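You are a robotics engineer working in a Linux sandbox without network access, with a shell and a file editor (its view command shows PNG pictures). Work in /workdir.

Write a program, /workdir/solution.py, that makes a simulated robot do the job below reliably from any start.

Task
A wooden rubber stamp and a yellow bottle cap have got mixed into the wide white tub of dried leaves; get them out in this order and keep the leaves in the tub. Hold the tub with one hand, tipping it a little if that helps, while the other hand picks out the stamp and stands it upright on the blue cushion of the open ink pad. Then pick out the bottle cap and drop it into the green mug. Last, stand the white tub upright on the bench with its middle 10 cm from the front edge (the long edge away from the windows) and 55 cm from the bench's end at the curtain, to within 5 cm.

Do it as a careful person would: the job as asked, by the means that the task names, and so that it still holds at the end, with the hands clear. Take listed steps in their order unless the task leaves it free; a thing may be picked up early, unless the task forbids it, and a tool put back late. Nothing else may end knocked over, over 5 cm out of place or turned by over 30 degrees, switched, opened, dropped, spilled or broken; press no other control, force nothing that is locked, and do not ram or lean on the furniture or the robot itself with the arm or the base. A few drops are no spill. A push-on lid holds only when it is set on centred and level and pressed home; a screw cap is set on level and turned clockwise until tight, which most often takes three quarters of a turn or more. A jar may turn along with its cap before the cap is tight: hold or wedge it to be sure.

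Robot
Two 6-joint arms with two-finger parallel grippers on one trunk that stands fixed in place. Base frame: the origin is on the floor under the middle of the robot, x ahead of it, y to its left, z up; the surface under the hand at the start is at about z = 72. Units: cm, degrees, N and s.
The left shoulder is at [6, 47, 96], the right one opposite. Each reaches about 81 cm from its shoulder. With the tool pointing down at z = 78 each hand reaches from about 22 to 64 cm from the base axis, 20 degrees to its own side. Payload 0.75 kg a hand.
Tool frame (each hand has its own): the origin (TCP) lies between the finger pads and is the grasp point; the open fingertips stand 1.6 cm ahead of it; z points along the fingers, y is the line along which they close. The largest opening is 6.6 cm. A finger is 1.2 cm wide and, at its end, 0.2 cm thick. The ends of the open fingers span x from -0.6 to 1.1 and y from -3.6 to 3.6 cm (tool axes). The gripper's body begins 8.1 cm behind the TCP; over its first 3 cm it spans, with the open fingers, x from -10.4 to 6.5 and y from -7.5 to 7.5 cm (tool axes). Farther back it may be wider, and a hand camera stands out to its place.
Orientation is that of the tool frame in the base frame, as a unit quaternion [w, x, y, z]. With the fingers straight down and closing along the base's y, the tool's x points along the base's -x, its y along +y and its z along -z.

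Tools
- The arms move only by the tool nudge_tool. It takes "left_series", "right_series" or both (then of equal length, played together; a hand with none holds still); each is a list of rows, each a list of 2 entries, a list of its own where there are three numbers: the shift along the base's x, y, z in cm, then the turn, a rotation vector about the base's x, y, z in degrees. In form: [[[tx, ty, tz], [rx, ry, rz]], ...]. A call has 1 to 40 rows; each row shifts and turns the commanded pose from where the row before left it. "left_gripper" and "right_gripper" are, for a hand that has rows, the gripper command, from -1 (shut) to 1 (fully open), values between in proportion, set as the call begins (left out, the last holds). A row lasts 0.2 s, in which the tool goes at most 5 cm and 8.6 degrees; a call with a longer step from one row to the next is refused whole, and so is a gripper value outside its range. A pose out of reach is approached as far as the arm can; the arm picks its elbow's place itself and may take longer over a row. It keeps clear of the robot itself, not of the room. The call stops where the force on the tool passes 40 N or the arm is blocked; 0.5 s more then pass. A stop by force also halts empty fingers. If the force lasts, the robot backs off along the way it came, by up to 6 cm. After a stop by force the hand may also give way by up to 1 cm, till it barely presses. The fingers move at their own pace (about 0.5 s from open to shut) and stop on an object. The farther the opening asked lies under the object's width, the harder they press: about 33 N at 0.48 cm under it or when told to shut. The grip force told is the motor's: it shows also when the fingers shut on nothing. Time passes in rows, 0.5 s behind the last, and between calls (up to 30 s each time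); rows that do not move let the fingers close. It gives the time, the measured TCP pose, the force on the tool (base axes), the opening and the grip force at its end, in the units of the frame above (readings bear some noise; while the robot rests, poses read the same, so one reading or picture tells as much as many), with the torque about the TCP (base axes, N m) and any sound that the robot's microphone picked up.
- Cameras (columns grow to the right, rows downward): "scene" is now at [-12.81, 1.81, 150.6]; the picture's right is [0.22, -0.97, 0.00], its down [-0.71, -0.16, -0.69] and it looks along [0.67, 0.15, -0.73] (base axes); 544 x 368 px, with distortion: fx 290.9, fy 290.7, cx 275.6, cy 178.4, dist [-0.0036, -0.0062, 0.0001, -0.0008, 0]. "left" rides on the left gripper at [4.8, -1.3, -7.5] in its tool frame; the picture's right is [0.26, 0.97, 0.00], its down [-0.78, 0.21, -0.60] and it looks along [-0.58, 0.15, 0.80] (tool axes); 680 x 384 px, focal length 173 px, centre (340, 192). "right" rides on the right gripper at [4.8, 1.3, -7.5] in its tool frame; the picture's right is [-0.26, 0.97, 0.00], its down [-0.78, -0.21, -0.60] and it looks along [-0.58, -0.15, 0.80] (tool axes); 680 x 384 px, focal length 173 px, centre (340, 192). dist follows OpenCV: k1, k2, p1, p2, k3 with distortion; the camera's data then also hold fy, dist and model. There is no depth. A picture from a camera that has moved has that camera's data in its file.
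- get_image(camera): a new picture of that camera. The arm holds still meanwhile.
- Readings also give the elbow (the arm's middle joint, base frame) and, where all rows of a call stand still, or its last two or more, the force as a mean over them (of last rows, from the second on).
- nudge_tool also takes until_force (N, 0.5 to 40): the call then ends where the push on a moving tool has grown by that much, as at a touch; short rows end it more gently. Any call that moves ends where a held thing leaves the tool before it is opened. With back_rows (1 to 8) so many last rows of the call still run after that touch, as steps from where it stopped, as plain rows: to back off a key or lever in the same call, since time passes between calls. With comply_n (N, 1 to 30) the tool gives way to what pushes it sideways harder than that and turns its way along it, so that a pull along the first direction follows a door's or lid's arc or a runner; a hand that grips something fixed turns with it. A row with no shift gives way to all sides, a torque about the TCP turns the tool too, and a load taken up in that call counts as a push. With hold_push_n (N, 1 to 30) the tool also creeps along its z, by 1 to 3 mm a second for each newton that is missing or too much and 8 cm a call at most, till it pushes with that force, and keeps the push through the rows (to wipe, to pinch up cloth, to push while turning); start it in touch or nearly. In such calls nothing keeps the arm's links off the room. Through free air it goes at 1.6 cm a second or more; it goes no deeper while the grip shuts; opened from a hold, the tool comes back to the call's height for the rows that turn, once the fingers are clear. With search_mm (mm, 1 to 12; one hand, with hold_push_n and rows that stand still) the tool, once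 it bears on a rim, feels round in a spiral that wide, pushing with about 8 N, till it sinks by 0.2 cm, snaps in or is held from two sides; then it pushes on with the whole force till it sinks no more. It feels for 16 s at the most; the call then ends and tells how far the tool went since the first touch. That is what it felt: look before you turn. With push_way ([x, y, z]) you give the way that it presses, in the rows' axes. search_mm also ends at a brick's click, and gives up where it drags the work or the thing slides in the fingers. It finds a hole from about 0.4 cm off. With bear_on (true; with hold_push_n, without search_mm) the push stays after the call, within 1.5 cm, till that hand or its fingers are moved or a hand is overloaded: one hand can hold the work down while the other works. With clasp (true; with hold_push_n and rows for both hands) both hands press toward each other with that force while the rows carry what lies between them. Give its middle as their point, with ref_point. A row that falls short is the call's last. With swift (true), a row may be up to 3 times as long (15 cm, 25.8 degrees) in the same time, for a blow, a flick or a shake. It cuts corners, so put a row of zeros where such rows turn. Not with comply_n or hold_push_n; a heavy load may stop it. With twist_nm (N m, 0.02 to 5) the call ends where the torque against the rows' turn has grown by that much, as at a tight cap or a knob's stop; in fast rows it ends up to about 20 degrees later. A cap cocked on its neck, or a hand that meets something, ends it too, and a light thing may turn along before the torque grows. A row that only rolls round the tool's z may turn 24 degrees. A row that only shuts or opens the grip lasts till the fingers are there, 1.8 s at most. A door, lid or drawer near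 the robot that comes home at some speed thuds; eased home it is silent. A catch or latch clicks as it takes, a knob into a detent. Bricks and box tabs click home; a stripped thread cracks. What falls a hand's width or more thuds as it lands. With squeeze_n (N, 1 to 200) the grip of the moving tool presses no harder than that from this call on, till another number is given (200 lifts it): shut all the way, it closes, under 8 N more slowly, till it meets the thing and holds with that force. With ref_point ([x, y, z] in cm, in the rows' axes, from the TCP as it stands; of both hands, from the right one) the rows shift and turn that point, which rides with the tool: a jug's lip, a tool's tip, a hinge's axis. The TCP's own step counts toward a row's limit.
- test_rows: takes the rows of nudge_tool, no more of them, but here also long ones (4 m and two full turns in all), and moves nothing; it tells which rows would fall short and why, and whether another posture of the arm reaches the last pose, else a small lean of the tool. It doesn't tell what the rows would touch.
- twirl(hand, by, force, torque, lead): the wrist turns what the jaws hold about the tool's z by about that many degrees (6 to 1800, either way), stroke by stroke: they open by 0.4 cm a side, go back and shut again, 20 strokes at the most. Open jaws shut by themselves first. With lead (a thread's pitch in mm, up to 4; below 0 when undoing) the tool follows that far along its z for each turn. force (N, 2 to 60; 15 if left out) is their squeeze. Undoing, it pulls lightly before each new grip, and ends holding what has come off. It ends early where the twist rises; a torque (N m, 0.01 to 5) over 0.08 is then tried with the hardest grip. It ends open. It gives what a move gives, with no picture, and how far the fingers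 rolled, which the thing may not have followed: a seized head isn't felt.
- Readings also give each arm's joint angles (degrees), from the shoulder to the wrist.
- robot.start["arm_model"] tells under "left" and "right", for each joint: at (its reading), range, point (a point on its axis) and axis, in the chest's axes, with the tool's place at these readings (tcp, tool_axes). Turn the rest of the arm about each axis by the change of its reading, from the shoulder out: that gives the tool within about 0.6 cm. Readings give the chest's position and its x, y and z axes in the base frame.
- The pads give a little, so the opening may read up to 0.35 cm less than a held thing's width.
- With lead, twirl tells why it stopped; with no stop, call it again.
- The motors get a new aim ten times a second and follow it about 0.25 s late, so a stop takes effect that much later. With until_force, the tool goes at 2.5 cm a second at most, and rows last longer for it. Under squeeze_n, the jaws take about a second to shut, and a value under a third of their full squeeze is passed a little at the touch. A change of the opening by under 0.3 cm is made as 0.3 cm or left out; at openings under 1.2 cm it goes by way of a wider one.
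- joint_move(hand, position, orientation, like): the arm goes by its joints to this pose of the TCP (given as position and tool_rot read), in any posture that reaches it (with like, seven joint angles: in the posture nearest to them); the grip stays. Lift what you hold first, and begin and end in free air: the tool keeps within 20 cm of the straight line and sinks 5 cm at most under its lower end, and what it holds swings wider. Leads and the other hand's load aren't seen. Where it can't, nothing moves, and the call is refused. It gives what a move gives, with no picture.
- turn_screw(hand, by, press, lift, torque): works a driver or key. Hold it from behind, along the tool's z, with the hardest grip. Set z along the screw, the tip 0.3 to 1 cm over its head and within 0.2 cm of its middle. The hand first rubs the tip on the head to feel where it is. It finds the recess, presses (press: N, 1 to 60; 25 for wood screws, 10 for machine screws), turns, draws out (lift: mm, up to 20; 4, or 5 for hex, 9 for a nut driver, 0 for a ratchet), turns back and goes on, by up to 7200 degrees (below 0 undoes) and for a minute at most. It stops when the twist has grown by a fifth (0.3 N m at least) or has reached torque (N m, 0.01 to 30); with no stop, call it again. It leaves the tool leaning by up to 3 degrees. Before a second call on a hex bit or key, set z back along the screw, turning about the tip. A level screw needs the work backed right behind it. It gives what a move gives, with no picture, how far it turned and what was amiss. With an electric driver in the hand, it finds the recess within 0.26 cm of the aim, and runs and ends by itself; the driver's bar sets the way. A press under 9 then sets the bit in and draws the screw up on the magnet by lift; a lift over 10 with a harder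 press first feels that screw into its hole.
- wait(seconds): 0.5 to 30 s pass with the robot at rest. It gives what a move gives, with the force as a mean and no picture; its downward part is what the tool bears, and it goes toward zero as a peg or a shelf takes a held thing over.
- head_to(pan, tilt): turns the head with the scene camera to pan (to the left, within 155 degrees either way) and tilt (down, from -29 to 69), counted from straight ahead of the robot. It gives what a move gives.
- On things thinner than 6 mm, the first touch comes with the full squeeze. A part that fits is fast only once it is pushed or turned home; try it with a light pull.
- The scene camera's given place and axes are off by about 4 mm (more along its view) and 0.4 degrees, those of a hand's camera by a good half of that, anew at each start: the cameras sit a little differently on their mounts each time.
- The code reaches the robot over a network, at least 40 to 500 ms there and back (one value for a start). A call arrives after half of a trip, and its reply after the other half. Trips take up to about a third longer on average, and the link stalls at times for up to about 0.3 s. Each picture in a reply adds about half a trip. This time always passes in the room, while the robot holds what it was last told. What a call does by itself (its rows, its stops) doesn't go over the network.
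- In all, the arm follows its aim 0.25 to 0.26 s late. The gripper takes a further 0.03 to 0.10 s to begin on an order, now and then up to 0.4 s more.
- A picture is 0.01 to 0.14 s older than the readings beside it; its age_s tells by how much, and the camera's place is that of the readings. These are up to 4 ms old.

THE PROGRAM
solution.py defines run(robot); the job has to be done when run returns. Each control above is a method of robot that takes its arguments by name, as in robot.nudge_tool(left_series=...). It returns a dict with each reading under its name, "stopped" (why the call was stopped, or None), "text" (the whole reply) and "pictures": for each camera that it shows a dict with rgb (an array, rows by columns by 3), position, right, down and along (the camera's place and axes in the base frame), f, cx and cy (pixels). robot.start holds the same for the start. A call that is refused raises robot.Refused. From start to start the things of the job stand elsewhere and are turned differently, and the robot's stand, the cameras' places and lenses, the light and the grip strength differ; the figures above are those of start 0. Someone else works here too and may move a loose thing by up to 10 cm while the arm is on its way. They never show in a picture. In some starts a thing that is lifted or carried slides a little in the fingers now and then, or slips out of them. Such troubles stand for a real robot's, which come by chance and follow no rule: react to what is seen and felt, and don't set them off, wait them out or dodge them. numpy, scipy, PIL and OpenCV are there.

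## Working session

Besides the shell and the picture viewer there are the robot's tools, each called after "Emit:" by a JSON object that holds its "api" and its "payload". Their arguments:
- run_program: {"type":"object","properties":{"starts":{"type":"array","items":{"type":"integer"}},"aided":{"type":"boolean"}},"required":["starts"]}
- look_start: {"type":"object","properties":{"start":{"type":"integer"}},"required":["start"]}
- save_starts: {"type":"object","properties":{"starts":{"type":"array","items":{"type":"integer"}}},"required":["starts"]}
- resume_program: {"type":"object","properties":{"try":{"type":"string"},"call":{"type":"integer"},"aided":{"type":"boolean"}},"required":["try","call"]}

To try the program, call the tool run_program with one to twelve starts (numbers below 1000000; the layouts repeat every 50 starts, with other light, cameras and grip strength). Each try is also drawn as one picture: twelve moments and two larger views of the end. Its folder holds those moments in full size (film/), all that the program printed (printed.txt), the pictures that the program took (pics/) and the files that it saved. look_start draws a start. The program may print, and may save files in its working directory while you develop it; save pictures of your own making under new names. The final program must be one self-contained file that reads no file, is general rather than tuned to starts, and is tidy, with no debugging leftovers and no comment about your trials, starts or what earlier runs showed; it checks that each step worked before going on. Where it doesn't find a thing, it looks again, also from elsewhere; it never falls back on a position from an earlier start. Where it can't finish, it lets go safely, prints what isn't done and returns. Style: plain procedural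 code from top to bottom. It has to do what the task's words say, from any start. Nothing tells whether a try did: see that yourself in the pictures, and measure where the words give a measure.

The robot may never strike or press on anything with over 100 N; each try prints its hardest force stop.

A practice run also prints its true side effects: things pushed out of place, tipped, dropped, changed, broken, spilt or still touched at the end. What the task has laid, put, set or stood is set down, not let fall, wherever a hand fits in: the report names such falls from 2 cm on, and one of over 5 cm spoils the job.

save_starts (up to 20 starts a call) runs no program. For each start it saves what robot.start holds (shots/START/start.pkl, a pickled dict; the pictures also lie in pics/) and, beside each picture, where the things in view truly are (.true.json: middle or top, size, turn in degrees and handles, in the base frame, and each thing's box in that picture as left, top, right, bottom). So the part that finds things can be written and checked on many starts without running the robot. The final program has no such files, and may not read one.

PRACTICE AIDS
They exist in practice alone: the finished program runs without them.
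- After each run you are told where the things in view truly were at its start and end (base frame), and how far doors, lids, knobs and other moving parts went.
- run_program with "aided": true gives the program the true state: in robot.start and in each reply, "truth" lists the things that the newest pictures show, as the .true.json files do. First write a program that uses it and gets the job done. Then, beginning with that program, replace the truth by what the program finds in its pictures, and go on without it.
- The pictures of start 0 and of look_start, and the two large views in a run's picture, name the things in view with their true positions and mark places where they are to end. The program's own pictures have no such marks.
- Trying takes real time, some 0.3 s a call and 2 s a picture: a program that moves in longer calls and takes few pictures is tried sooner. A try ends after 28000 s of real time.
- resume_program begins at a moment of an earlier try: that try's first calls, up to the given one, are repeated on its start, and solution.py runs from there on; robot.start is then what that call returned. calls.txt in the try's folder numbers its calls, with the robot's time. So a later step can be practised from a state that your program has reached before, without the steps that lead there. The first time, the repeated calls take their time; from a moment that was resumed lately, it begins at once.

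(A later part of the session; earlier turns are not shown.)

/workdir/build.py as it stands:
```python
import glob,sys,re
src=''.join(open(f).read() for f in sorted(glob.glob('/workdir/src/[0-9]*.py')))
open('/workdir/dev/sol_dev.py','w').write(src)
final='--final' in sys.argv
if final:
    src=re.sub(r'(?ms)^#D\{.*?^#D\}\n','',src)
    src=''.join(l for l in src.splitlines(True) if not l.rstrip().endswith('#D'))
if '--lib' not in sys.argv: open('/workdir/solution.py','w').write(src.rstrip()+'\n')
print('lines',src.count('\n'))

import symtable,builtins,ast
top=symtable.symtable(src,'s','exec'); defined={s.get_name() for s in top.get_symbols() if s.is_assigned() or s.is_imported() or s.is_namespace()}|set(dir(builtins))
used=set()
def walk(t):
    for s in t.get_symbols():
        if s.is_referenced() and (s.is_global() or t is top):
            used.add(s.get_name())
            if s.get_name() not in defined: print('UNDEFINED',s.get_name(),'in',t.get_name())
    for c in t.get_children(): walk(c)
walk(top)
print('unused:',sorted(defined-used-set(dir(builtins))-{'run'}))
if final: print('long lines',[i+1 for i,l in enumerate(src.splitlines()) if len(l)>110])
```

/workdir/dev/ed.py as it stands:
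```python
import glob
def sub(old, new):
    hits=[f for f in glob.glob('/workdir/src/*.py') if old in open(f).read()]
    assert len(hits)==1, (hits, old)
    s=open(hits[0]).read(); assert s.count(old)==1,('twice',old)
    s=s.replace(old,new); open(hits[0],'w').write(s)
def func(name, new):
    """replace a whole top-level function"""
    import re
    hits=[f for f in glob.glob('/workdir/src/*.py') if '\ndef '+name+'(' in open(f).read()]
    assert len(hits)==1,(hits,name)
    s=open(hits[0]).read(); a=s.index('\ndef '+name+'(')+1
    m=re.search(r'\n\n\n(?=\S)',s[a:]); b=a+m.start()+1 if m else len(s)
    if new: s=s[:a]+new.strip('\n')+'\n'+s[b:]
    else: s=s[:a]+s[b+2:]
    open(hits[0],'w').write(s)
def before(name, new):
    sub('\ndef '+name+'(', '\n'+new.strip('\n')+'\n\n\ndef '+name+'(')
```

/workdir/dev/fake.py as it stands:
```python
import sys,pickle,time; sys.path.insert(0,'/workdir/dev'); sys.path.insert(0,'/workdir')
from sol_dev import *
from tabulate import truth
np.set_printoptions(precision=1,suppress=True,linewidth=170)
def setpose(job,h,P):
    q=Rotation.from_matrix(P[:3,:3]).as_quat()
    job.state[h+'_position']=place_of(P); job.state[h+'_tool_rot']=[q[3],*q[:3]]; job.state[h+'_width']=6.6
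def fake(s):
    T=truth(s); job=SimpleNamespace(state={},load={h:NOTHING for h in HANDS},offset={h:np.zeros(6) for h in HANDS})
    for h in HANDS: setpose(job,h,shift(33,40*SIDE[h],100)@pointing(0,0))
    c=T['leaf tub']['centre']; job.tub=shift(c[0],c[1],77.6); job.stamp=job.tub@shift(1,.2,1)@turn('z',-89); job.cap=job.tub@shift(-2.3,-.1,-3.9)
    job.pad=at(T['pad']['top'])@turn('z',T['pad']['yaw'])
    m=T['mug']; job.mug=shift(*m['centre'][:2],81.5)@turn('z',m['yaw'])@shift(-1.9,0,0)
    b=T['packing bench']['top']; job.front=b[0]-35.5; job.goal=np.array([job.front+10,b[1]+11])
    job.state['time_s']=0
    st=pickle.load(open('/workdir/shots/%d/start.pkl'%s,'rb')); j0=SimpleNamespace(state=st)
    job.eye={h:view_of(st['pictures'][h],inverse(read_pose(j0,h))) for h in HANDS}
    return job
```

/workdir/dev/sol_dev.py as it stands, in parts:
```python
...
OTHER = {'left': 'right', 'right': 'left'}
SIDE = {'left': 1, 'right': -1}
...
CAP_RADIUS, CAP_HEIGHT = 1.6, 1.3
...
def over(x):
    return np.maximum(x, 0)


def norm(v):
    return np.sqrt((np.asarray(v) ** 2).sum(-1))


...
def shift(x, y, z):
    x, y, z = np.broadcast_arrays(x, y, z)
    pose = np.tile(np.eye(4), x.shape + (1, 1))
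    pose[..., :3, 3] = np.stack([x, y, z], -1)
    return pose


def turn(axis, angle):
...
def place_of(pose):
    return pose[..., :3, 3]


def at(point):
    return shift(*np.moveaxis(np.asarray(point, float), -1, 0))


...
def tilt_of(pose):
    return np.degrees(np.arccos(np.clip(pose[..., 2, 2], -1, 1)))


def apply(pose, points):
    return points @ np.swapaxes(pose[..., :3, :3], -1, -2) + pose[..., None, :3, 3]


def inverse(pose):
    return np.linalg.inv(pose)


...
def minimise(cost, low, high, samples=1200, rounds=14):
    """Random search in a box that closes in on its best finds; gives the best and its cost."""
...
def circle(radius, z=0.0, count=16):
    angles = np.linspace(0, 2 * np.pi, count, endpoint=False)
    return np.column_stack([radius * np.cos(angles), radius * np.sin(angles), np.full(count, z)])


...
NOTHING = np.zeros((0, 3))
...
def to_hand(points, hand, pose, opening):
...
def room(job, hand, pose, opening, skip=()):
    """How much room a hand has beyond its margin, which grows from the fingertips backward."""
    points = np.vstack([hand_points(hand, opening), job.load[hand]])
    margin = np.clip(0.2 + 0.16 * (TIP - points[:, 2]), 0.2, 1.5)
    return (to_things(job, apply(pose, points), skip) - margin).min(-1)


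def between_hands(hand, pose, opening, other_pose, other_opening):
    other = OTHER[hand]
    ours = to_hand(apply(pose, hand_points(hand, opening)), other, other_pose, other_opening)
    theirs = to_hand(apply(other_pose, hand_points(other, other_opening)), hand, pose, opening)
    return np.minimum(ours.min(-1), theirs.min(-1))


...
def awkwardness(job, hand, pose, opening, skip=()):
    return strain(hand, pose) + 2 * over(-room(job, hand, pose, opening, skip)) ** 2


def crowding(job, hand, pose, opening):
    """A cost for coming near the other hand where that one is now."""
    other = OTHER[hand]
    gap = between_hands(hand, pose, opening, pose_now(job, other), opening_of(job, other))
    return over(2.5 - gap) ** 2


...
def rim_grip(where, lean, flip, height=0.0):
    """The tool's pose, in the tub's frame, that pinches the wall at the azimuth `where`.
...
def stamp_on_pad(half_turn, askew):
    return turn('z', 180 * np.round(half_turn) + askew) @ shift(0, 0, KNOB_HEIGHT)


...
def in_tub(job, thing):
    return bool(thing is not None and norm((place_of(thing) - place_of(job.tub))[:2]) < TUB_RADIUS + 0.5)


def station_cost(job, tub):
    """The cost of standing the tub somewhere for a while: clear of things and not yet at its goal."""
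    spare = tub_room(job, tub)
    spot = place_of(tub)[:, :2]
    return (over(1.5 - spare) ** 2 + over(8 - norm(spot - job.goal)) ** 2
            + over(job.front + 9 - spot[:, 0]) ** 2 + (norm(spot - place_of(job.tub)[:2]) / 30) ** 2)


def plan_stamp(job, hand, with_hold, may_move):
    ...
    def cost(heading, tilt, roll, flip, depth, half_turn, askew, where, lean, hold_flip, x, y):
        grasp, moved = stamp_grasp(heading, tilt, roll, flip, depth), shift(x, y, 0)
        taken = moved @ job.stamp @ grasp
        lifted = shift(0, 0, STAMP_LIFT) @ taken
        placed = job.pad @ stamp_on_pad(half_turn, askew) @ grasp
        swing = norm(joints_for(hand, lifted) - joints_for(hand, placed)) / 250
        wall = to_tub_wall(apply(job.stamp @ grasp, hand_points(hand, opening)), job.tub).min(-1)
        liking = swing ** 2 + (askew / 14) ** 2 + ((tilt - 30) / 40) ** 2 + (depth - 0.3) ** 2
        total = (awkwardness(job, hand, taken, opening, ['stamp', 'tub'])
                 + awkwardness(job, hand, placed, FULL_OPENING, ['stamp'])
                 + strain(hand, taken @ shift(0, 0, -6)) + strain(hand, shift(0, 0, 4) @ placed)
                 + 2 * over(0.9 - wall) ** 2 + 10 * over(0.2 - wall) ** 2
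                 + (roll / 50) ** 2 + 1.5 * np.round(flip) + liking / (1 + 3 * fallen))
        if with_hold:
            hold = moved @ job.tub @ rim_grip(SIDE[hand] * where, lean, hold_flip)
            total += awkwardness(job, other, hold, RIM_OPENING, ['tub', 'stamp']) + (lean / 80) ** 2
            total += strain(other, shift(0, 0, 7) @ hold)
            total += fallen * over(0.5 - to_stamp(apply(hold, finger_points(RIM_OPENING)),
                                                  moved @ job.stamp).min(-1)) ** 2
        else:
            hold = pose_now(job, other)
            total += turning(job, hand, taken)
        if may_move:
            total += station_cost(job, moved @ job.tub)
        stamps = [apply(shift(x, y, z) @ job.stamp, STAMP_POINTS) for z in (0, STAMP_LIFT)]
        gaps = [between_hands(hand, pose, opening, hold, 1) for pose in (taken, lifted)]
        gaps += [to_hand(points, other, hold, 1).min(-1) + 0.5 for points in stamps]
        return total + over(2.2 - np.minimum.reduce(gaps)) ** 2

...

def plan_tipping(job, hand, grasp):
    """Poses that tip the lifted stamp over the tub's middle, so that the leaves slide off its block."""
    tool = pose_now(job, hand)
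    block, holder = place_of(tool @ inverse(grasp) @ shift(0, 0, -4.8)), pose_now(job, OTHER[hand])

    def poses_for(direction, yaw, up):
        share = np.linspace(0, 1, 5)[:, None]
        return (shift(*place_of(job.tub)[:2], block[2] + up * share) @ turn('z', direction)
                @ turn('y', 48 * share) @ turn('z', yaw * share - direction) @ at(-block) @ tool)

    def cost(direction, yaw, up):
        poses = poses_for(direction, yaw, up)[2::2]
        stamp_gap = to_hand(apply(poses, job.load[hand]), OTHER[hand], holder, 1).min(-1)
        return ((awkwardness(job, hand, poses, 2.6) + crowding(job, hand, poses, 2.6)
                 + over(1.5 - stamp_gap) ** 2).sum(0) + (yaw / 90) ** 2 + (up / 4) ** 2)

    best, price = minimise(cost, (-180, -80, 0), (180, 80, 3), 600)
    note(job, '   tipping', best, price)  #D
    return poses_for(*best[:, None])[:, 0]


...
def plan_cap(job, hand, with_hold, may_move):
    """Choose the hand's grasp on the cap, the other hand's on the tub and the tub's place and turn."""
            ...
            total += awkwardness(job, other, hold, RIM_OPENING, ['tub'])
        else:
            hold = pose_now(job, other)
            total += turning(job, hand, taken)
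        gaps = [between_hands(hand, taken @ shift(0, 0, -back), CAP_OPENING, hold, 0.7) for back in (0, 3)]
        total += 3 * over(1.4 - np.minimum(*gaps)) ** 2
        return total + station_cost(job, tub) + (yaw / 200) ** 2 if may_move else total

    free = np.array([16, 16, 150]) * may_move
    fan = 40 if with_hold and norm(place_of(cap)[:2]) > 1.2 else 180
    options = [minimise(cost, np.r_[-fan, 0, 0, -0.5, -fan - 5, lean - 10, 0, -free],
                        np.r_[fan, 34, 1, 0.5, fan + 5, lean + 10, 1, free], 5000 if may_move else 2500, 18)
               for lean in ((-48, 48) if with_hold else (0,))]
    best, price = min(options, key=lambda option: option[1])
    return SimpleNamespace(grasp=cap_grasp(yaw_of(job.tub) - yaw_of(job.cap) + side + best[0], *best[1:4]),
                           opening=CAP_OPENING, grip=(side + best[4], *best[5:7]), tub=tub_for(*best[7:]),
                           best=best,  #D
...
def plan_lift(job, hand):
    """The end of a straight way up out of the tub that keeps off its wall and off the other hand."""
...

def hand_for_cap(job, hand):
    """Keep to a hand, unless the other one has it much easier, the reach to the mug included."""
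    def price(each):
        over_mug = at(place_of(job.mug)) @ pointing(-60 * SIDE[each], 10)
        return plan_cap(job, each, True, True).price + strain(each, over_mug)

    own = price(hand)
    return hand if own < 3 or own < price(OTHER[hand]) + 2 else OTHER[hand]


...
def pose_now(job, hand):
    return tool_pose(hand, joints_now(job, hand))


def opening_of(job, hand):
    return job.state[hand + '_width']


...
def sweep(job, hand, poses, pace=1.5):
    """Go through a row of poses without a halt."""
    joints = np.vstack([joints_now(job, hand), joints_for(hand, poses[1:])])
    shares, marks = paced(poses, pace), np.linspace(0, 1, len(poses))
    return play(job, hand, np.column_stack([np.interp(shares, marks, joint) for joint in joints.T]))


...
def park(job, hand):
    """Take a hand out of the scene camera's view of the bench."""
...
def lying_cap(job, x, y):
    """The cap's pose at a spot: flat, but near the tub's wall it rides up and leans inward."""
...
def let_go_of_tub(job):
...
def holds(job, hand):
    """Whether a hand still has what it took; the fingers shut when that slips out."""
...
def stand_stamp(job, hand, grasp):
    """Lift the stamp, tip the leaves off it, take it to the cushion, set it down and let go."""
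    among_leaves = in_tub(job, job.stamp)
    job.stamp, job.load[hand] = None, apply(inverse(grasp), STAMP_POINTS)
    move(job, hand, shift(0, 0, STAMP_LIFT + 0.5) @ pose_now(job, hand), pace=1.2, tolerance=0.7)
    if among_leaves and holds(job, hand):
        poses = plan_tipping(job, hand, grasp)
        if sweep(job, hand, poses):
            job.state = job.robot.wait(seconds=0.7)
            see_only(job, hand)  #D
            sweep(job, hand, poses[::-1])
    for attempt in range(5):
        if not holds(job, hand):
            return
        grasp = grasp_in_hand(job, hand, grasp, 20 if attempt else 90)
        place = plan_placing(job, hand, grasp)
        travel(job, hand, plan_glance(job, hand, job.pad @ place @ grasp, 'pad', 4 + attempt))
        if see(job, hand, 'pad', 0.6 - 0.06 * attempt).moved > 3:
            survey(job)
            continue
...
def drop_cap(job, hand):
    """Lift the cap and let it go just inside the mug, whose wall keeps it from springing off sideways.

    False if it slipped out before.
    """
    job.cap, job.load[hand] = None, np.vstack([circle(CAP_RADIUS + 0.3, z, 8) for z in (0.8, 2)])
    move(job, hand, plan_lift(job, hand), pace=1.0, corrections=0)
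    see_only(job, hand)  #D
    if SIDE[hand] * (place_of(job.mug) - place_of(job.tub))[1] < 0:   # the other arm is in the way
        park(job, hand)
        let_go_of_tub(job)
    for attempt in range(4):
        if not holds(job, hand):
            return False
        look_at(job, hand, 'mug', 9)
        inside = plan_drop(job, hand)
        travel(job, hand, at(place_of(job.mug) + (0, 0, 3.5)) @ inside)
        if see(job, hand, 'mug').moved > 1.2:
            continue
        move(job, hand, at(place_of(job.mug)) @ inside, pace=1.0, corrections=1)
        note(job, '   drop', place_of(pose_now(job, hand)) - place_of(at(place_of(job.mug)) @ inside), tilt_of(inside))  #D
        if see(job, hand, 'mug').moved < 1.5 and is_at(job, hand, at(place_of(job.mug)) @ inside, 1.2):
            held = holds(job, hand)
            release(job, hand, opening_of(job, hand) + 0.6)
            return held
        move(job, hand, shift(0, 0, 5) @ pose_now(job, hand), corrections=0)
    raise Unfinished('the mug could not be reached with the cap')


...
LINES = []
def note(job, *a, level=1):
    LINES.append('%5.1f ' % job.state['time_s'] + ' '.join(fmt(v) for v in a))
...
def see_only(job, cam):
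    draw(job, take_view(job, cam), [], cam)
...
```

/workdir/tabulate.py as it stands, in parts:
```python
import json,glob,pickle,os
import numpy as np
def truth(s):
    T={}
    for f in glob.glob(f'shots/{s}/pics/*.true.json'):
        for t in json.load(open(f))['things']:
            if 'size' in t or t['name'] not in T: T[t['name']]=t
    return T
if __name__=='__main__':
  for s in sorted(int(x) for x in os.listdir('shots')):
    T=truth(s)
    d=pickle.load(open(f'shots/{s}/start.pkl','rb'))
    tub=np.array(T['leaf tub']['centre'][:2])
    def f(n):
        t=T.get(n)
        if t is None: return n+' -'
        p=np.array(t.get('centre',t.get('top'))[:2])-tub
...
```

View /tmp/m.png

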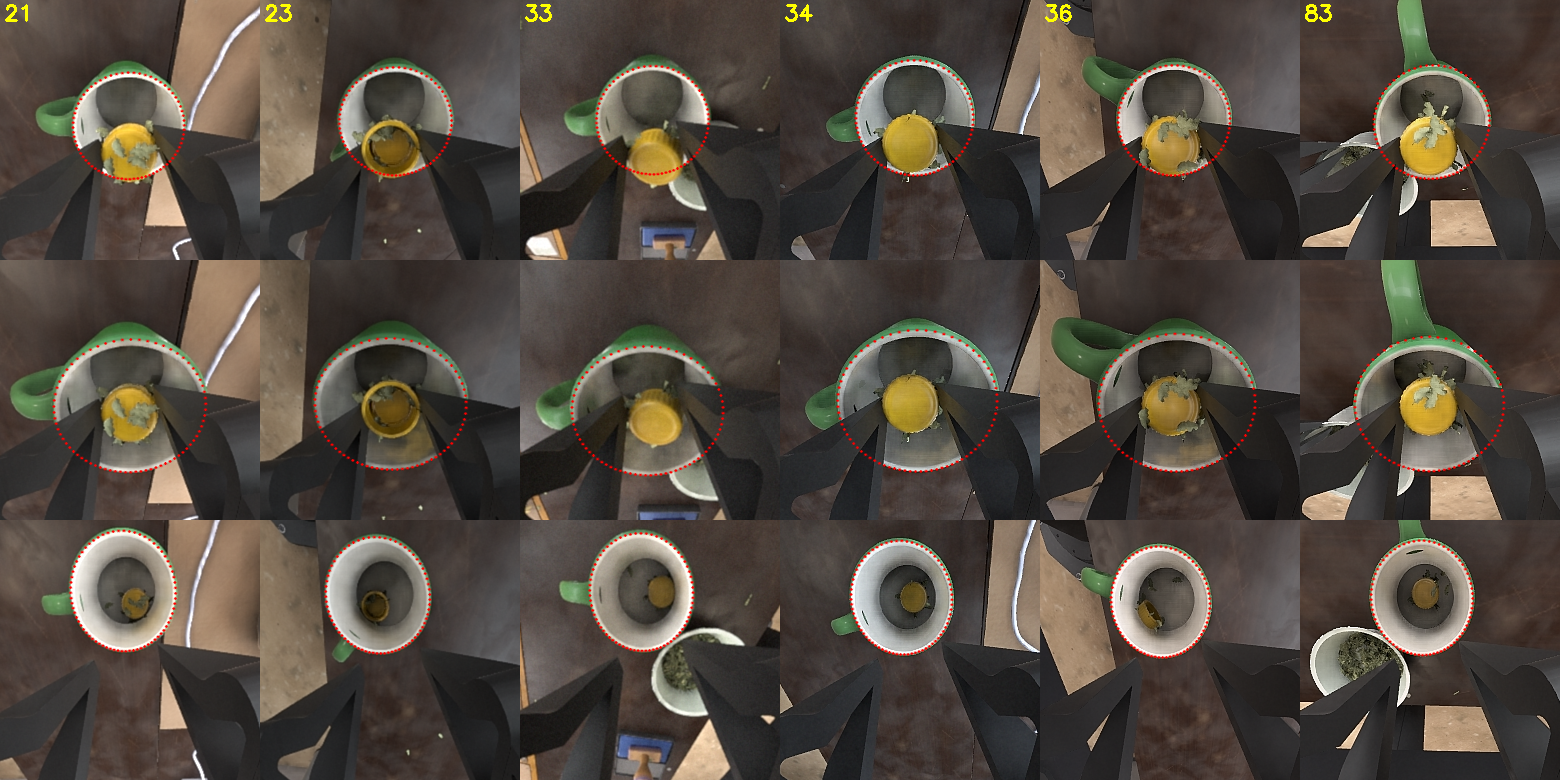

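```bash
cd /workdir && cat > /tmp/e.py <<'E'
import sys; sys.path.insert(0,'/workdir/dev')
from ed import *
func('hand_for_cap','')
sub("""        if with_hold:
            hand = hand_for_cap(job, hand)
""","")
sub("""    if SIDE[hand] * (place_of(job.mug) - place_of(job.tub))[1] < 0:   # the other arm is in the way
        park(job, hand)
        let_go_of_tub(job)
""","""    if among_leaves and holds(job, hand):
        tip_off_leaves(job, hand, apply(pose_now(job, hand), job.load[hand]).mean(0))
""")
sub("""    job.cap, job.load[hand] = None, np.vstack(""","""    among_leaves = in_tub(job, job.cap)
    job.cap, job.load[hand] = None, np.vstack(""")
sub("""        poses = plan_tipping(job, hand, grasp)
        if sweep(job, hand, poses):
            job.state = job.robot.wait(seconds=0.7)
            see_only(job, hand)  #D
            sweep(job, hand, poses[::-1])
""","""        tip_off_leaves(job, hand, place_of(pose_now(job, hand) @ inverse(grasp) @ shift(0, 0, -4.8)))
""")
before('release','''def tip_off_leaves(job, hand, middle):
    poses = plan_tipping(job, hand, middle)
    if sweep(job, hand, poses):
        job.state = job.robot.wait(seconds=0.7)
        see_only(job, hand)  #D
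        sweep(job, hand, poses[::-1])
''')
func('plan_tipping','''def plan_tipping(job, hand, middle):
    """Poses that take a point of a lifted thing over the tub's middle and tip it, so that leaves slide off."""
    tool, opening, holder = pose_now(job, hand), opening_of(job, hand), pose_now(job, OTHER[hand])
    share, way = np.linspace(0, 1, 5)[:, None], (place_of(job.tub) - middle) * (1, 1, 0)
    over_tub = at(middle + np.minimum(2 * share, 1)[..., None] * way)

    def poses_for(direction, yaw, up):
        return (over_tub @ shift(0, 0, up * share) @ turn('z', direction) @ turn('y', 48 * share)
                @ turn('z', yaw * share - direction) @ at(-middle) @ tool)

    def cost(direction, yaw, up):
        poses = poses_for(direction, yaw, up)[1:]
        load_gap = to_hand(apply(poses, job.load[hand]), OTHER[hand], holder, 1).min(-1)
        return (2 * (awkwardness(job, hand, poses, opening) + crowding(job, hand, poses, opening)
                     + over(1.5 - load_gap) ** 2).mean(0) + (yaw / 90) ** 2 + (up / 4) ** 2)

    best, price = minimise(cost, (-180, -80, 0), (180, 80, 4), 600)
    note(job, '   tipping', best, price)  #D
    return poses_for(*best[:, None])[:, 0]
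''')
sub("over(8 - norm(spot - job.goal)) ** 2","over(7.7 - norm(spot - job.goal)) ** 2")
sub("over(job.front + 9 - spot[:, 0]) ** 2","over(job.front + 7.2 - spot[:, 0]) ** 2")
sub("free = np.array([16, 16, 150]) * may_move","free = np.array([16, 16, 165]) * may_move")
E
python /tmp/e.py && python build.py --lib; grep -h tipping runs/0[34][357]_*/log.txt | cut -c7- | tr '\n' ';'
cat > dev/t30.py <<'E'
import sys; sys.path.insert(0,'/workdir/dev')
from fake import *
import sol_dev as S
for s in (33,0,12,23,31,38):
    job=fake(s); job.state['left_width']=job.state['right_width']=2.8
    if s==33: job.tub=shift(40.3,8,77.6); job.front+=1; job.goal+=(1,0)
    job.stamp=job.pad@stamp_on_pad(0,0)
    for r,a in ((2.3,180),(1.5,90),(3.4,0)):
        c=place_of(job.tub)[:2]+r*np.array([np.cos(np.radians(a)),np.sin(np.radians(a))])
        job.cap=at(place_of(lying_cap(job,*c)))
        q=plan_cap(job,'right',True,True)
        T=q.tub@inverse(job.tub); tk=at(place_of(T@job.cap))@turn('z',q.yaw)@q.grasp; H=q.tub@rim_grip(*q.grip)
        old=job.tub,dict(job.state); job.tub=q.tub; setpose(job,'left',H); setpose(job,'right',tk); job.state['left_width']=.5; job.state['right_width']=3.0
        job.load['right']=np.vstack([circle(CAP_RADIUS + 0.3, z, 8) for z in (0.8, 2)])
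        E=plan_lift(job,'right'); setpose(job,'right',E); job.state['right_width']=3.0
        m=apply(E,job.load['right']).mean(0); W=plan_tipping(job,'right',m)
        print(s,r,'price %.1f'%q.price,place_of(q.tub)[:2],'lifted',m-place_of(q.tub),S.LINES[-1][9:],'gap',between_hands('right',W,3.0,H,.5),'room',room(job,'right',W,3.0),'tilt',180-tilt_of(W[-1]))
        job.load['right']=NOTHING; job.tub,job.state=old
E
time python dev/t30.py
```

```text
lines 1636
unused: []
   tipping [48.5 54.8 0.00] 0.54;   tipping [69.6 41.9 0.00] 0.29;   tipping [39.6 53.3 0.03] 0.52;   tipping [144.9 5.08 0.05] 0.00;   tipping [74.8 32.5 0.32] 0.14;   tipping [71.5 37.2 0.62] 0.23;   tipping [70.3 48.8 0.00] 0.43;   tipping [79.7 62.8 1.14] 0.71;   tipping [67.8 30.0 0.00] 0.14;   tipping [69.8 41.1 0.78] 0.31;   tipping [76.6 30.2 0.00] 0.16;   tipping [76.0 18.5 0.15] 0.04;   tipping [69.3 32.7 0.44] 0.15;   tipping [82.4 38.0 0.47] 0.22;   tipping [76.4 22.3 0.25] 0.07;   tipping [77.0 26.5 0.00] 0.11;   tipping [96.3 48.5 0.80] 0.40;   tipping [76.6 59.2 0.17] 0.54;   tipping [64.9 34.1 0.00] 0.20;   tipping [82.8 9.87 0.11] 0.01;33 2.3 price 2.5 [30.6 -1.5] lifted [ 2.2 -4.4  3. ] tipping [-60.7 -50.8 0.84] 0.42 gap [4.6 3.6 3.1 2.9 2.3] room [0.2 1.5 2.5 2.2 1.6] tilt 36.98806365471276
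33 1.5 price 1.8 [30.7 -1.6] lifted [ 1.9 -4.9  3. ] tipping [-59.9 -55.4 0.70] 0.42 gap [5.2 4.2 3.  2.7 2.4] room [0.2 1.4 2.4 1.9 1.3] tilt 37.12336214942607
33 3.4 price 2.8 [41.3  2.7] lifted [-2.1  0.4  4.4] tipping [157.7 1.40 0.00] 0.00 gap [3.3 3.1 3.1 3.5 3.9] room [2.8 3.  2.5 2.2 1.8] tilt 64.05420705880871
0 2.3 price 0.6 [39.2 -7.6] lifted [ 0.8 -2.4  3. ] tipping [-26.8 -22.9 0.13] 0.07 gap [3.8 3.5 3.6 3.5 3.6] room [ 2.   1.2  1.2  0.4 -0. ] tilt 56.41069371411773
0 1.5 price 0.4 [39.7 -7.5] lifted [ 0.4 -3.1  3. ] tipping [-98.5 -16.6 0.04] 0.03 gap [4.  3.3 2.7 3.5 3.7] room [ 1.7  1.2  0.8 -0.   0.5] tilt 66.1014527140066
0 3.4 price 0.6 [43.  -6.1] lifted [ 0.7 -3.1  4.2] tipping [-148.2 18.9 0.04] 0.04 gap [4.5 3.5 2.6 3.2 3.3] room [0.9 1.3 1.2 0.7 0. ] tilt 59.64275568439783
12 2.3 price 0.5 [34.  -7.6] lifted [ 0.4 -2.3  3. ] tipping [-104.6 3.42 0.05] 0.00 gap [3.8 3.6 3.4 3.9 3.9] room [ 2.1  3.   3.1  2.  -0. ] tilt 68.96312240070485
12 1.5 price 0.4 [34.4 -7.9] lifted [-0.3 -3.3  3. ] tipping [-77.7 -0.00 0.00] 0.00 gap [4.  3.7 3.4 4.  4. ] room [1.7 2.6 2.3 0.9 0.2] tilt 65.62338028342073
12 3.4 price 0.6 [40.6  0.1] lifted [-1.9 -1.   4.2] tipping [161.1 5.35 0.04] 0.00 gap [3.7 3.2 2.8 3.3 3.8] room [3.1 2.6 3.2 2.6 0. ] tilt 70.38844493427145
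23 2.3 price 1.5 [35.1  1.9] lifted [-2.3 -1.7  3. ] tipping [-174.8 13.0 0.08] 0.02 gap [3.8 3.5 3.1 4.  4. ] room [ 1.2  0.8 -0.   0.1 -0. ] tilt 63.80954748492448
23 1.5 price 0.7 [35.1  2. ] lifted [-2.1 -1.9  3. ] tipping [-171.4 13.3 0.00] 0.02 gap [3.8 3.5 3.1 4.  4. ] room [ 1.4  0.8 -0.   0.  -0. ] tilt 63.627153977145966
23 3.4 price 0.5 [35.2  2.2] lifted [-0.1 -3.2  4.2] tipping [135.5 19.3 0.18] 0.05 gap [4.4 3.1 2.6 3.  2.7] room [1.  0.1 0.4 0.3 0. ] tilt 55.93778933418599
31 2.3 price 1.1 [ 35.1 -11.9] lifted [ 1.1 -2.4  3. ] tipping [-27.1 0.00 0.00] 0.00 gap [4.  4.  3.6 3.5 3.4] room [2.  2.9 3.1 2.1 1.1] tilt 59.51980937449629
31 1.5 price 0.8 [ 35.2 -12. ] lifted [ 0.3 -3.2  3. ] tipping [-35.8 -0.00 0.00] 0.00 gap [4.  3.7 3.7 3.6 3.5] room [1.7 2.7 3.2 2.2 1.1] tilt 58.82263219732948
31 3.4 price 0.5 [35.2  2.1] lifted [-0.  -3.1  4.2] tipping [135.5 19.5 0.22] 0.05 gap [4.4 3.1 2.6 3.1 2.8] room [ 1.   0.1  0.3  0.3 -0. ] tilt 56.0289027497453
38 2.3 price 0.8 [40.2 -2.8] lifted [-1.8 -1.4  3. ] tipping [-35.6 -22.4 1.10] 0.18 gap [2.5 2.4 3.5 3.6 3.7] room [ 2.   0.4 -0.1 -0.  -0.1] tilt 57.408683628489484
38 1.5 price 0.5 [32.2  2.6] lifted [-0.9 -2.6  3. ] tipping [-54.3 -45.6 0.00] 0.26 gap [3.8 3.6 3.  2.8 2.4] room [1.2 1.5 1.8 3.3 2.8] tilt 37.169997855411395
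38 3.4 price 0.3 [38.6  0.3] lifted [-1.1 -2.3  4.2] tipping [156.4 10.5 0.07] 0.01 gap [3.9 3.3 2.9 3.5 3.9] room [2.1 0.6 0.8 1.2 0. ] tilt 70.48135576697418
real	0m50.699s
user	0m49.262s
sys	0m1.583s
```

```bash
cd /workdir; ls; wc -l src/*.py; cat src/60_task.py
```

```text
build.py
dev
pics
runs
shots
solution.py
src
start0
tabulate.py
  170 src/10_geometry.py
  271 src/20_vision.py
  382 src/30_planning.py
  152 src/40_motion.py
  288 src/50_looking.py
  327 src/60_task.py
   46 src/70_debug.py
 1636 total


# ----------------------------------------------------------------------------------- the tub

def take_hold(job, hand, grip):
    """Pinch the tub's wall; False if the tub is elsewhere than planned for, or was missed."""
    planned = place_of(job.tub)
    park(job, OTHER[hand])
    set_fingers(job, hand, RIM_OPENING)
    survey(job)
    if norm(place_of(job.tub) - planned) > 2.5:
        return False
    travel(job, hand, plan_glance(job, hand, job.tub @ rim_grip(*grip), 'tub', 5))
    if see(job, hand, 'tub').found is None or norm(place_of(job.tub) - planned) > 2.5:
        return False
    if not travel(job, hand, job.tub @ rim_grip(*grip, 3.5)):
        return False
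    see(job, hand, 'tub')
    if norm(place_of(job.tub) - planned) > 2.5:
        return False
    job.holder, job.grip = hand, grip
    target = job.tub @ rim_grip(*grip)
    move(job, hand, job.tub @ rim_grip(*grip, 3.3), pace=1.2, tolerance=0.3, corrections=1)
    if move(job, hand, target, pace=1.2) and is_at(job, hand, target, 1.2):
        rest(job, hand)
        note(job, '   pinch', grip, 'off', place_of(inverse(job.tub @ rim_grip(*grip)) @ pose_now(job, hand)))  #D
        for opening in (2.5, 1.85, 1.25):   # step by step, so that the light tub is not slapped
            set_fingers(job, hand, opening)
        set_fingers(job, hand, 0, squeeze=2)
        if 0.12 < set_fingers(job, hand, 0) < 1.5:
            see_only(job, hand)  #D
            return True
    let_go_of_tub(job)
    return False


def let_go_of_tub(job):
    hand, job.holder = job.holder, None
    if hand is not None:
        set_fingers(job, hand, RIM_OPENING)
        raised = pose_now(job, hand) @ inverse(rim_grip(*job.grip)) @ rim_grip(*job.grip, 6)
        move(job, hand, raised, corrections=0)
        park(job, hand)


def carry_tub(job, end, yaw=None):
    """Carry the tub just above the bench to a spot and set it down there."""
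    plan = min((plan_carry(job, hand, end, yaw) for hand in HANDS), key=lambda plan: plan.price)
    note(job, 'carry', plan)  #D
    hand = plan.hand
    if not take_hold(job, hand, plan.grip):
        return
    start, held, lift = job.tub, rim_grip(*plan.grip), shift(0, 0, 0.9)
    tubs = tub_path(start, plan.end, plan.yaw, plan.bow, np.linspace(0, 1, 13))
    if move(job, hand, lift @ start @ held, pace=0.6, corrections=1) and sweep(job, hand, lift @ tubs @ held):
        see_only(job, hand)  #D
        move(job, hand, tubs[-1] @ held, pace=0.5, corrections=1)
    note(job, '   width', opening_of(job, hand))  #D
    now = pose_now(job, hand) @ inverse(held)
    moved = shift(*place_of(now)[:2], place_of(start)[2]) @ turn('z', yaw_of(now)) @ inverse(start)
    for name in [name for name in SOLIDS if in_tub(job, getattr(job, name))] + ['tub']:
        setattr(job, name, moved @ getattr(job, name))
    let_go_of_tub(job)
    survey(job)


# ------------------------------------------------------------------- taking the stamp or the cap

def prepare(job, hand, name, planner, with_hold, attempt):
    """Plan to take a thing and have the other hand hold the tub, if that is asked for.

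    Gives the plan, or None if the tub was first moved to a handier place or nothing could be done.
    """
    plan = planner(job, hand, with_hold, False)
    note(job, 'plan', name, with_hold, plan.price, plan.best)  #D
    if in_tub(job, getattr(job, name)) and plan.price > min(1.7 + attempt, PRICE_LIMIT - 1):
        better = planner(job, hand, with_hold, True)
        note(job, 'plan moved', name, better.price, better.best)  #D
        if better.price < min(plan.price - 0.8, PRICE_LIMIT):
            carry_tub(job, place_of(better.tub)[:2], better.yaw)
            return None
    if plan.price > PRICE_LIMIT or with_hold and not take_hold(job, OTHER[hand], plan.grip):
        return None
    return plan


def back_off(job, hand, name):
    """Draw the fingers back along themselves until they are clear of the stamp or the cap."""
    near = norm(place_of(pose_now(job, hand)) - place_of(getattr(job, name)))
    move(job, hand, pose_now(job, hand) @ shift(0, 0, -over(8 - near)), tolerance=1, corrections=0)


def pick(job, hand, name, planner, plan, squeeze):
    """Go to the stamp or the cap along the fingers, correcting by sight, and grip it.

    The grasp is planned anew until a look confirms it. Gives that plan, or None if nothing was gripped.
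    """
    set_fingers(job, hand, plan.opening)
    for distance in (8, 4.5, 4.5, 4.5):
        arrived = travel(job, hand, getattr(job, name) @ plan.grasp @ shift(0, 0, -distance))
        change = refit(job, hand, name) if arrived else None
        if change is None:
            break
        if distance < 5 and change < 0.45:
            target = getattr(job, name) @ plan.grasp
            arrived = move(job, hand, target, pace=1.0) and is_at(job, hand, target, 1.2)
            note(job, '   gap', between_hands(hand, pose_now(job, hand), plan.opening, pose_now(job, OTHER[hand]), 0.9), 'off', place_of(inverse(target) @ pose_now(job, hand)))  #D
            see_only(job, hand)  #D
            if arrived and set_fingers(job, hand, 0, squeeze) > 1:
                job.taken_at = pose_now(job, hand)
                return plan
            set_fingers(job, hand, plan.opening)
            break
        plan = planner(job, hand, False, False)
        note(job, 'replan', name, plan.price, plan.best)  #D
        if plan.price > PRICE_LIMIT:
            break
    back_off(job, hand, name)
    return None


def holds(job, hand):
    """Whether a hand still has what it took; the fingers shut when that slips out."""
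    if opening_of(job, hand) < 1:
        note(job, 'LOST', hand)  #D
        see_only(job, hand)  #D
        job.load[hand] = NOTHING
    return len(job.load[hand]) > 0


def tip_off_leaves(job, hand, middle):
    poses = plan_tipping(job, hand, middle)
    if sweep(job, hand, poses):
        job.state = job.robot.wait(seconds=0.7)
        see_only(job, hand)  #D
        sweep(job, hand, poses[::-1])


def release(job, hand, opening):
    set_fingers(job, hand, opening)
    job.load[hand] = NOTHING
    move(job, hand, pose_now(job, hand) @ shift(0, 0, -7), corrections=0)


# --------------------------------------------------------------------------------- the stamp

def grasp_in_hand(job, hand, grasp, spun=20):
    """Measure how the stamp hangs in the hand; gives the tool's pose in the stamp's frame.

    `spun` tells how far the stamp may have turned about its own axis.
    """
    tool, view = pose_now(job, hand), take_view(job, hand)

    def pose_for(x, y, z, swing, spin):
        return tool @ shift(x, y, z) @ turn('y', swing) @ inverse(grasp) @ turn('z', spin)

    rough = fit_solid([view], 'stamp', pose_for, (1.2, 0.3, 1.2, 40, spun), 2500, prior=25).pose
    fit = fit_solid([view], 'stamp', lambda x, y, z, *angles: rough @ shift(x, y, z) @ twist(*angles),
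                    (0.5, 0.5, 0.5, 12, 12, 12), prior=25)
    note(job, '   in hand', place_of(inverse(tool) @ fit.pose @ grasp), rotation_between(np.eye(4), grasp @ inverse(tool) @ fit.pose), fit.share, 'width', opening_of(job, hand))  #D
    draw(job, view, [apply(fit.pose, part) for part in STAMP_PARTS], 'in hand', True)  #D
    if fit.share > 0.55:
        grasp = inverse(fit.pose) @ tool
        job.load[hand] = apply(inverse(grasp), STAMP_POINTS)
    return grasp


def stand_stamp(job, hand, grasp):
    """Lift the stamp, tip the leaves off it, take it to the cushion, set it down and let go."""
    among_leaves = in_tub(job, job.stamp)
    job.stamp, job.load[hand] = None, apply(inverse(grasp), STAMP_POINTS)
    move(job, hand, shift(0, 0, STAMP_LIFT + 0.5) @ pose_now(job, hand), pace=1.2, tolerance=0.7)
    if among_leaves and holds(job, hand):
        tip_off_leaves(job, hand, place_of(pose_now(job, hand) @ inverse(grasp) @ shift(0, 0, -4.8)))
    for attempt in range(5):
        if not holds(job, hand):
            return
        grasp = grasp_in_hand(job, hand, grasp, 20 if attempt else 90)
        place = plan_placing(job, hand, grasp)
        travel(job, hand, plan_glance(job, hand, job.pad @ place @ grasp, 'pad', 4 + attempt))
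        if see(job, hand, 'pad', 0.6 - 0.06 * attempt).moved > 3:
            survey(job)
            continue
        travel(job, hand, shift(0, 0, 3) @ job.pad @ place @ grasp)
        for height in (1.2, -0.4):
            if not holds(job, hand):
                return
            grasp = grasp_in_hand(job, hand, grasp)
            move(job, hand, shift(0, 0, height) @ job.pad @ place @ grasp, pace=1.0, corrections=1)
        if is_at(job, hand, job.pad @ place @ grasp, 1.5):
            job.stamp = pose_now(job, hand) @ inverse(grasp)
            release(job, hand, FULL_OPENING)
            return
        move(job, hand, shift(0, 0, 4) @ pose_now(job, hand), corrections=0)
    raise Unfinished('the cushion could not be reached with the stamp')


def stands_on_cushion(job):
    corners = apply(inverse(job.pad) @ job.stamp, STAMP_PARTS[0])
    note(job, 'RESULT stamp', place_of(inverse(job.pad) @ job.stamp), wrap(yaw_of(job.stamp) - yaw_of(job.pad), 180), tilt_of(job.stamp))  #D
    return tilt_of(job.stamp) < 1 and (abs(corners[:, :2]) < np.array(CUSHION_SIZE) / 2 + 0.2).all()


def put_stamp(job):
    hand = 'left' if place_of(job.pad)[1] > place_of(job.mug)[1] else 'right'
    for attempt in range(12):
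        if not locate(job, hand, 'stamp'):
            raise Unfinished('the stamp was not found')
        if stands_on_cushion(job):
            return
        with_hold = in_tub(job, job.stamp) and attempt < 8
        plan = prepare(job, hand, 'stamp', plan_stamp, with_hold, attempt)
        plan = plan and pick(job, hand, 'stamp', plan_stamp, plan, squeeze=200)
        if plan:
            stand_stamp(job, hand, plan.grasp)
        let_go_of_tub(job)
    raise Unfinished('the stamp could not be stood on the cushion')


# ----------------------------------------------------------------------------------- the cap

def drop_cap(job, hand):
    """Lift the cap and let it go just inside the mug, whose wall keeps it from springing off sideways.

    False if it slipped out before.
    """
    among_leaves = in_tub(job, job.cap)
    job.cap, job.load[hand] = None, np.vstack([circle(CAP_RADIUS + 0.3, z, 8) for z in (0.8, 2)])
    move(job, hand, plan_lift(job, hand), pace=1.0, corrections=0)
    see_only(job, hand)  #D
    if among_leaves and holds(job, hand):
        tip_off_leaves(job, hand, apply(pose_now(job, hand), job.load[hand]).mean(0))
    for attempt in range(4):
        if not holds(job, hand):
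            return False
        look_at(job, hand, 'mug', 9)
        inside = plan_drop(job, hand)
        travel(job, hand, at(place_of(job.mug) + (0, 0, 3.5)) @ inside)
        if see(job, hand, 'mug').moved > 1.2:
            continue
        move(job, hand, at(place_of(job.mug)) @ inside, pace=1.0, corrections=1)
        note(job, '   drop', place_of(pose_now(job, hand)) - place_of(at(place_of(job.mug)) @ inside), tilt_of(inside))  #D
        if see(job, hand, 'mug').moved < 1.5 and is_at(job, hand, at(place_of(job.mug)) @ inside, 1.2):
            held = holds(job, hand)
            release(job, hand, opening_of(job, hand) + 0.6)
            return held
        move(job, hand, shift(0, 0, 5) @ pose_now(job, hand), corrections=0)
    raise Unfinished('the mug could not be reached with the cap')


def cap_in_mug(job, hand):
    view = look_at(job, hand, 'mug', 7, steep=4)
    amount = patches(view, 'shaded yellow', np.r_[place_of(job.mug)[:2], BENCH + 1.8], 3, 0.8)[0][1]
    note(job, 'RESULT cap in mug', amount)  #D
    return amount > 0.1


def put_cap(job):
    hand = 'left' if place_of(job.mug)[1] > place_of(job.pad)[1] else 'right'
    job.cap = job.tub
    for attempt in range(12):
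        if not locate(job, hand, 'cap'):
            if cap_in_mug(job, hand):
                return
            raise Unfinished('the cap was not found')
        with_hold = in_tub(job, job.cap) and attempt < 6
        plan = prepare(job, hand, 'cap', plan_cap, with_hold, attempt)
        plan = plan and pick(job, hand, 'cap', plan_cap, plan, squeeze=15)
        dropped = plan and drop_cap(job, hand)
        let_go_of_tub(job)
        if dropped and cap_in_mug(job, hand):
            return
    raise Unfinished('the cap could not be taken')


# ----------------------------------------------------------------------------------- the job

def put_tub(job):
    for attempt in range(6):
        find_things(job, ['tub'])
        note(job, 'RESULT tub', place_of(job.tub)[:2] - job.goal, 'goal', job.goal)  #D
        if attempt > 0 and norm(place_of(job.tub)[:2] - job.goal) < 2.5:
            return
        carry_tub(job, job.goal)
    raise Unfinished('the tub does not stand at its place')


def clear_hands(job):
    """Put back what a hand still holds, let go of the tub and take both hands away."""
    for hand in HANDS:
        if len(job.load[hand]) and holds(job, hand):
            travel(job, hand, shift(0, 0, STAMP_LIFT) @ job.taken_at)
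            move(job, hand, job.taken_at, pace=1.0)
            release(job, hand, CAP_OPENING)
    let_go_of_tub(job)
    for hand in HANDS:
        park(job, hand)


def run(robot):
    job = SimpleNamespace(robot=robot, state=robot.start, holder=None, grip=None, taken_at=None,
                          tub=None, pad=None, mug=None, stamp=None, cap=None, front=None, goal=None,
                          load={hand: NOTHING for hand in HANDS},
                          offset={hand: np.zeros(6) for hand in HANDS},
                          spread={hand: np.diag(JOINT_DOUBT ** 2) for hand in HANDS})
    job.aim = {hand: joints_read(job, hand) for hand in HANDS}
    job.learnt_at = dict(job.aim)
    job.eye = {hand: view_of(robot.start['pictures'][hand], inverse(read_pose(job, hand))) for hand in HANDS}
    job.pictures, job.drawn = [], []  #D
    setup_debug(job)  #D
    steps = [('stand the stamp on the cushion', put_stamp), ('drop the cap into the mug', put_cap),
             ('stand the tub at its place', put_tub), ('check that the stamp still stands', put_stamp)]
    try:
        end = find_end(job, find_things(job, OUTLINES))
        job.stamp = shift(0, 0, 1) @ job.tub
        job.front = find_front(job)
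        job.goal = np.array([job.front + GOAL_FROM_FRONT, end - GOAL_FROM_END])
        while steps:
            steps[0][1](job)
            steps.pop(0)
        print('Done: the stamp is on the cushion, the cap in the mug and the tub at its place.')
    except (Unfinished, robot.Refused) as trouble:
        print(f'Stopped, since {trouble}. Not done: ' + '; '.join(what for what, _ in steps) + '.')
    except Exception:  #D
        import traceback; traceback.print_exc(file=__import__('sys').stdout)  #D
    clear_hands(job)
    dump(job)  #D
```

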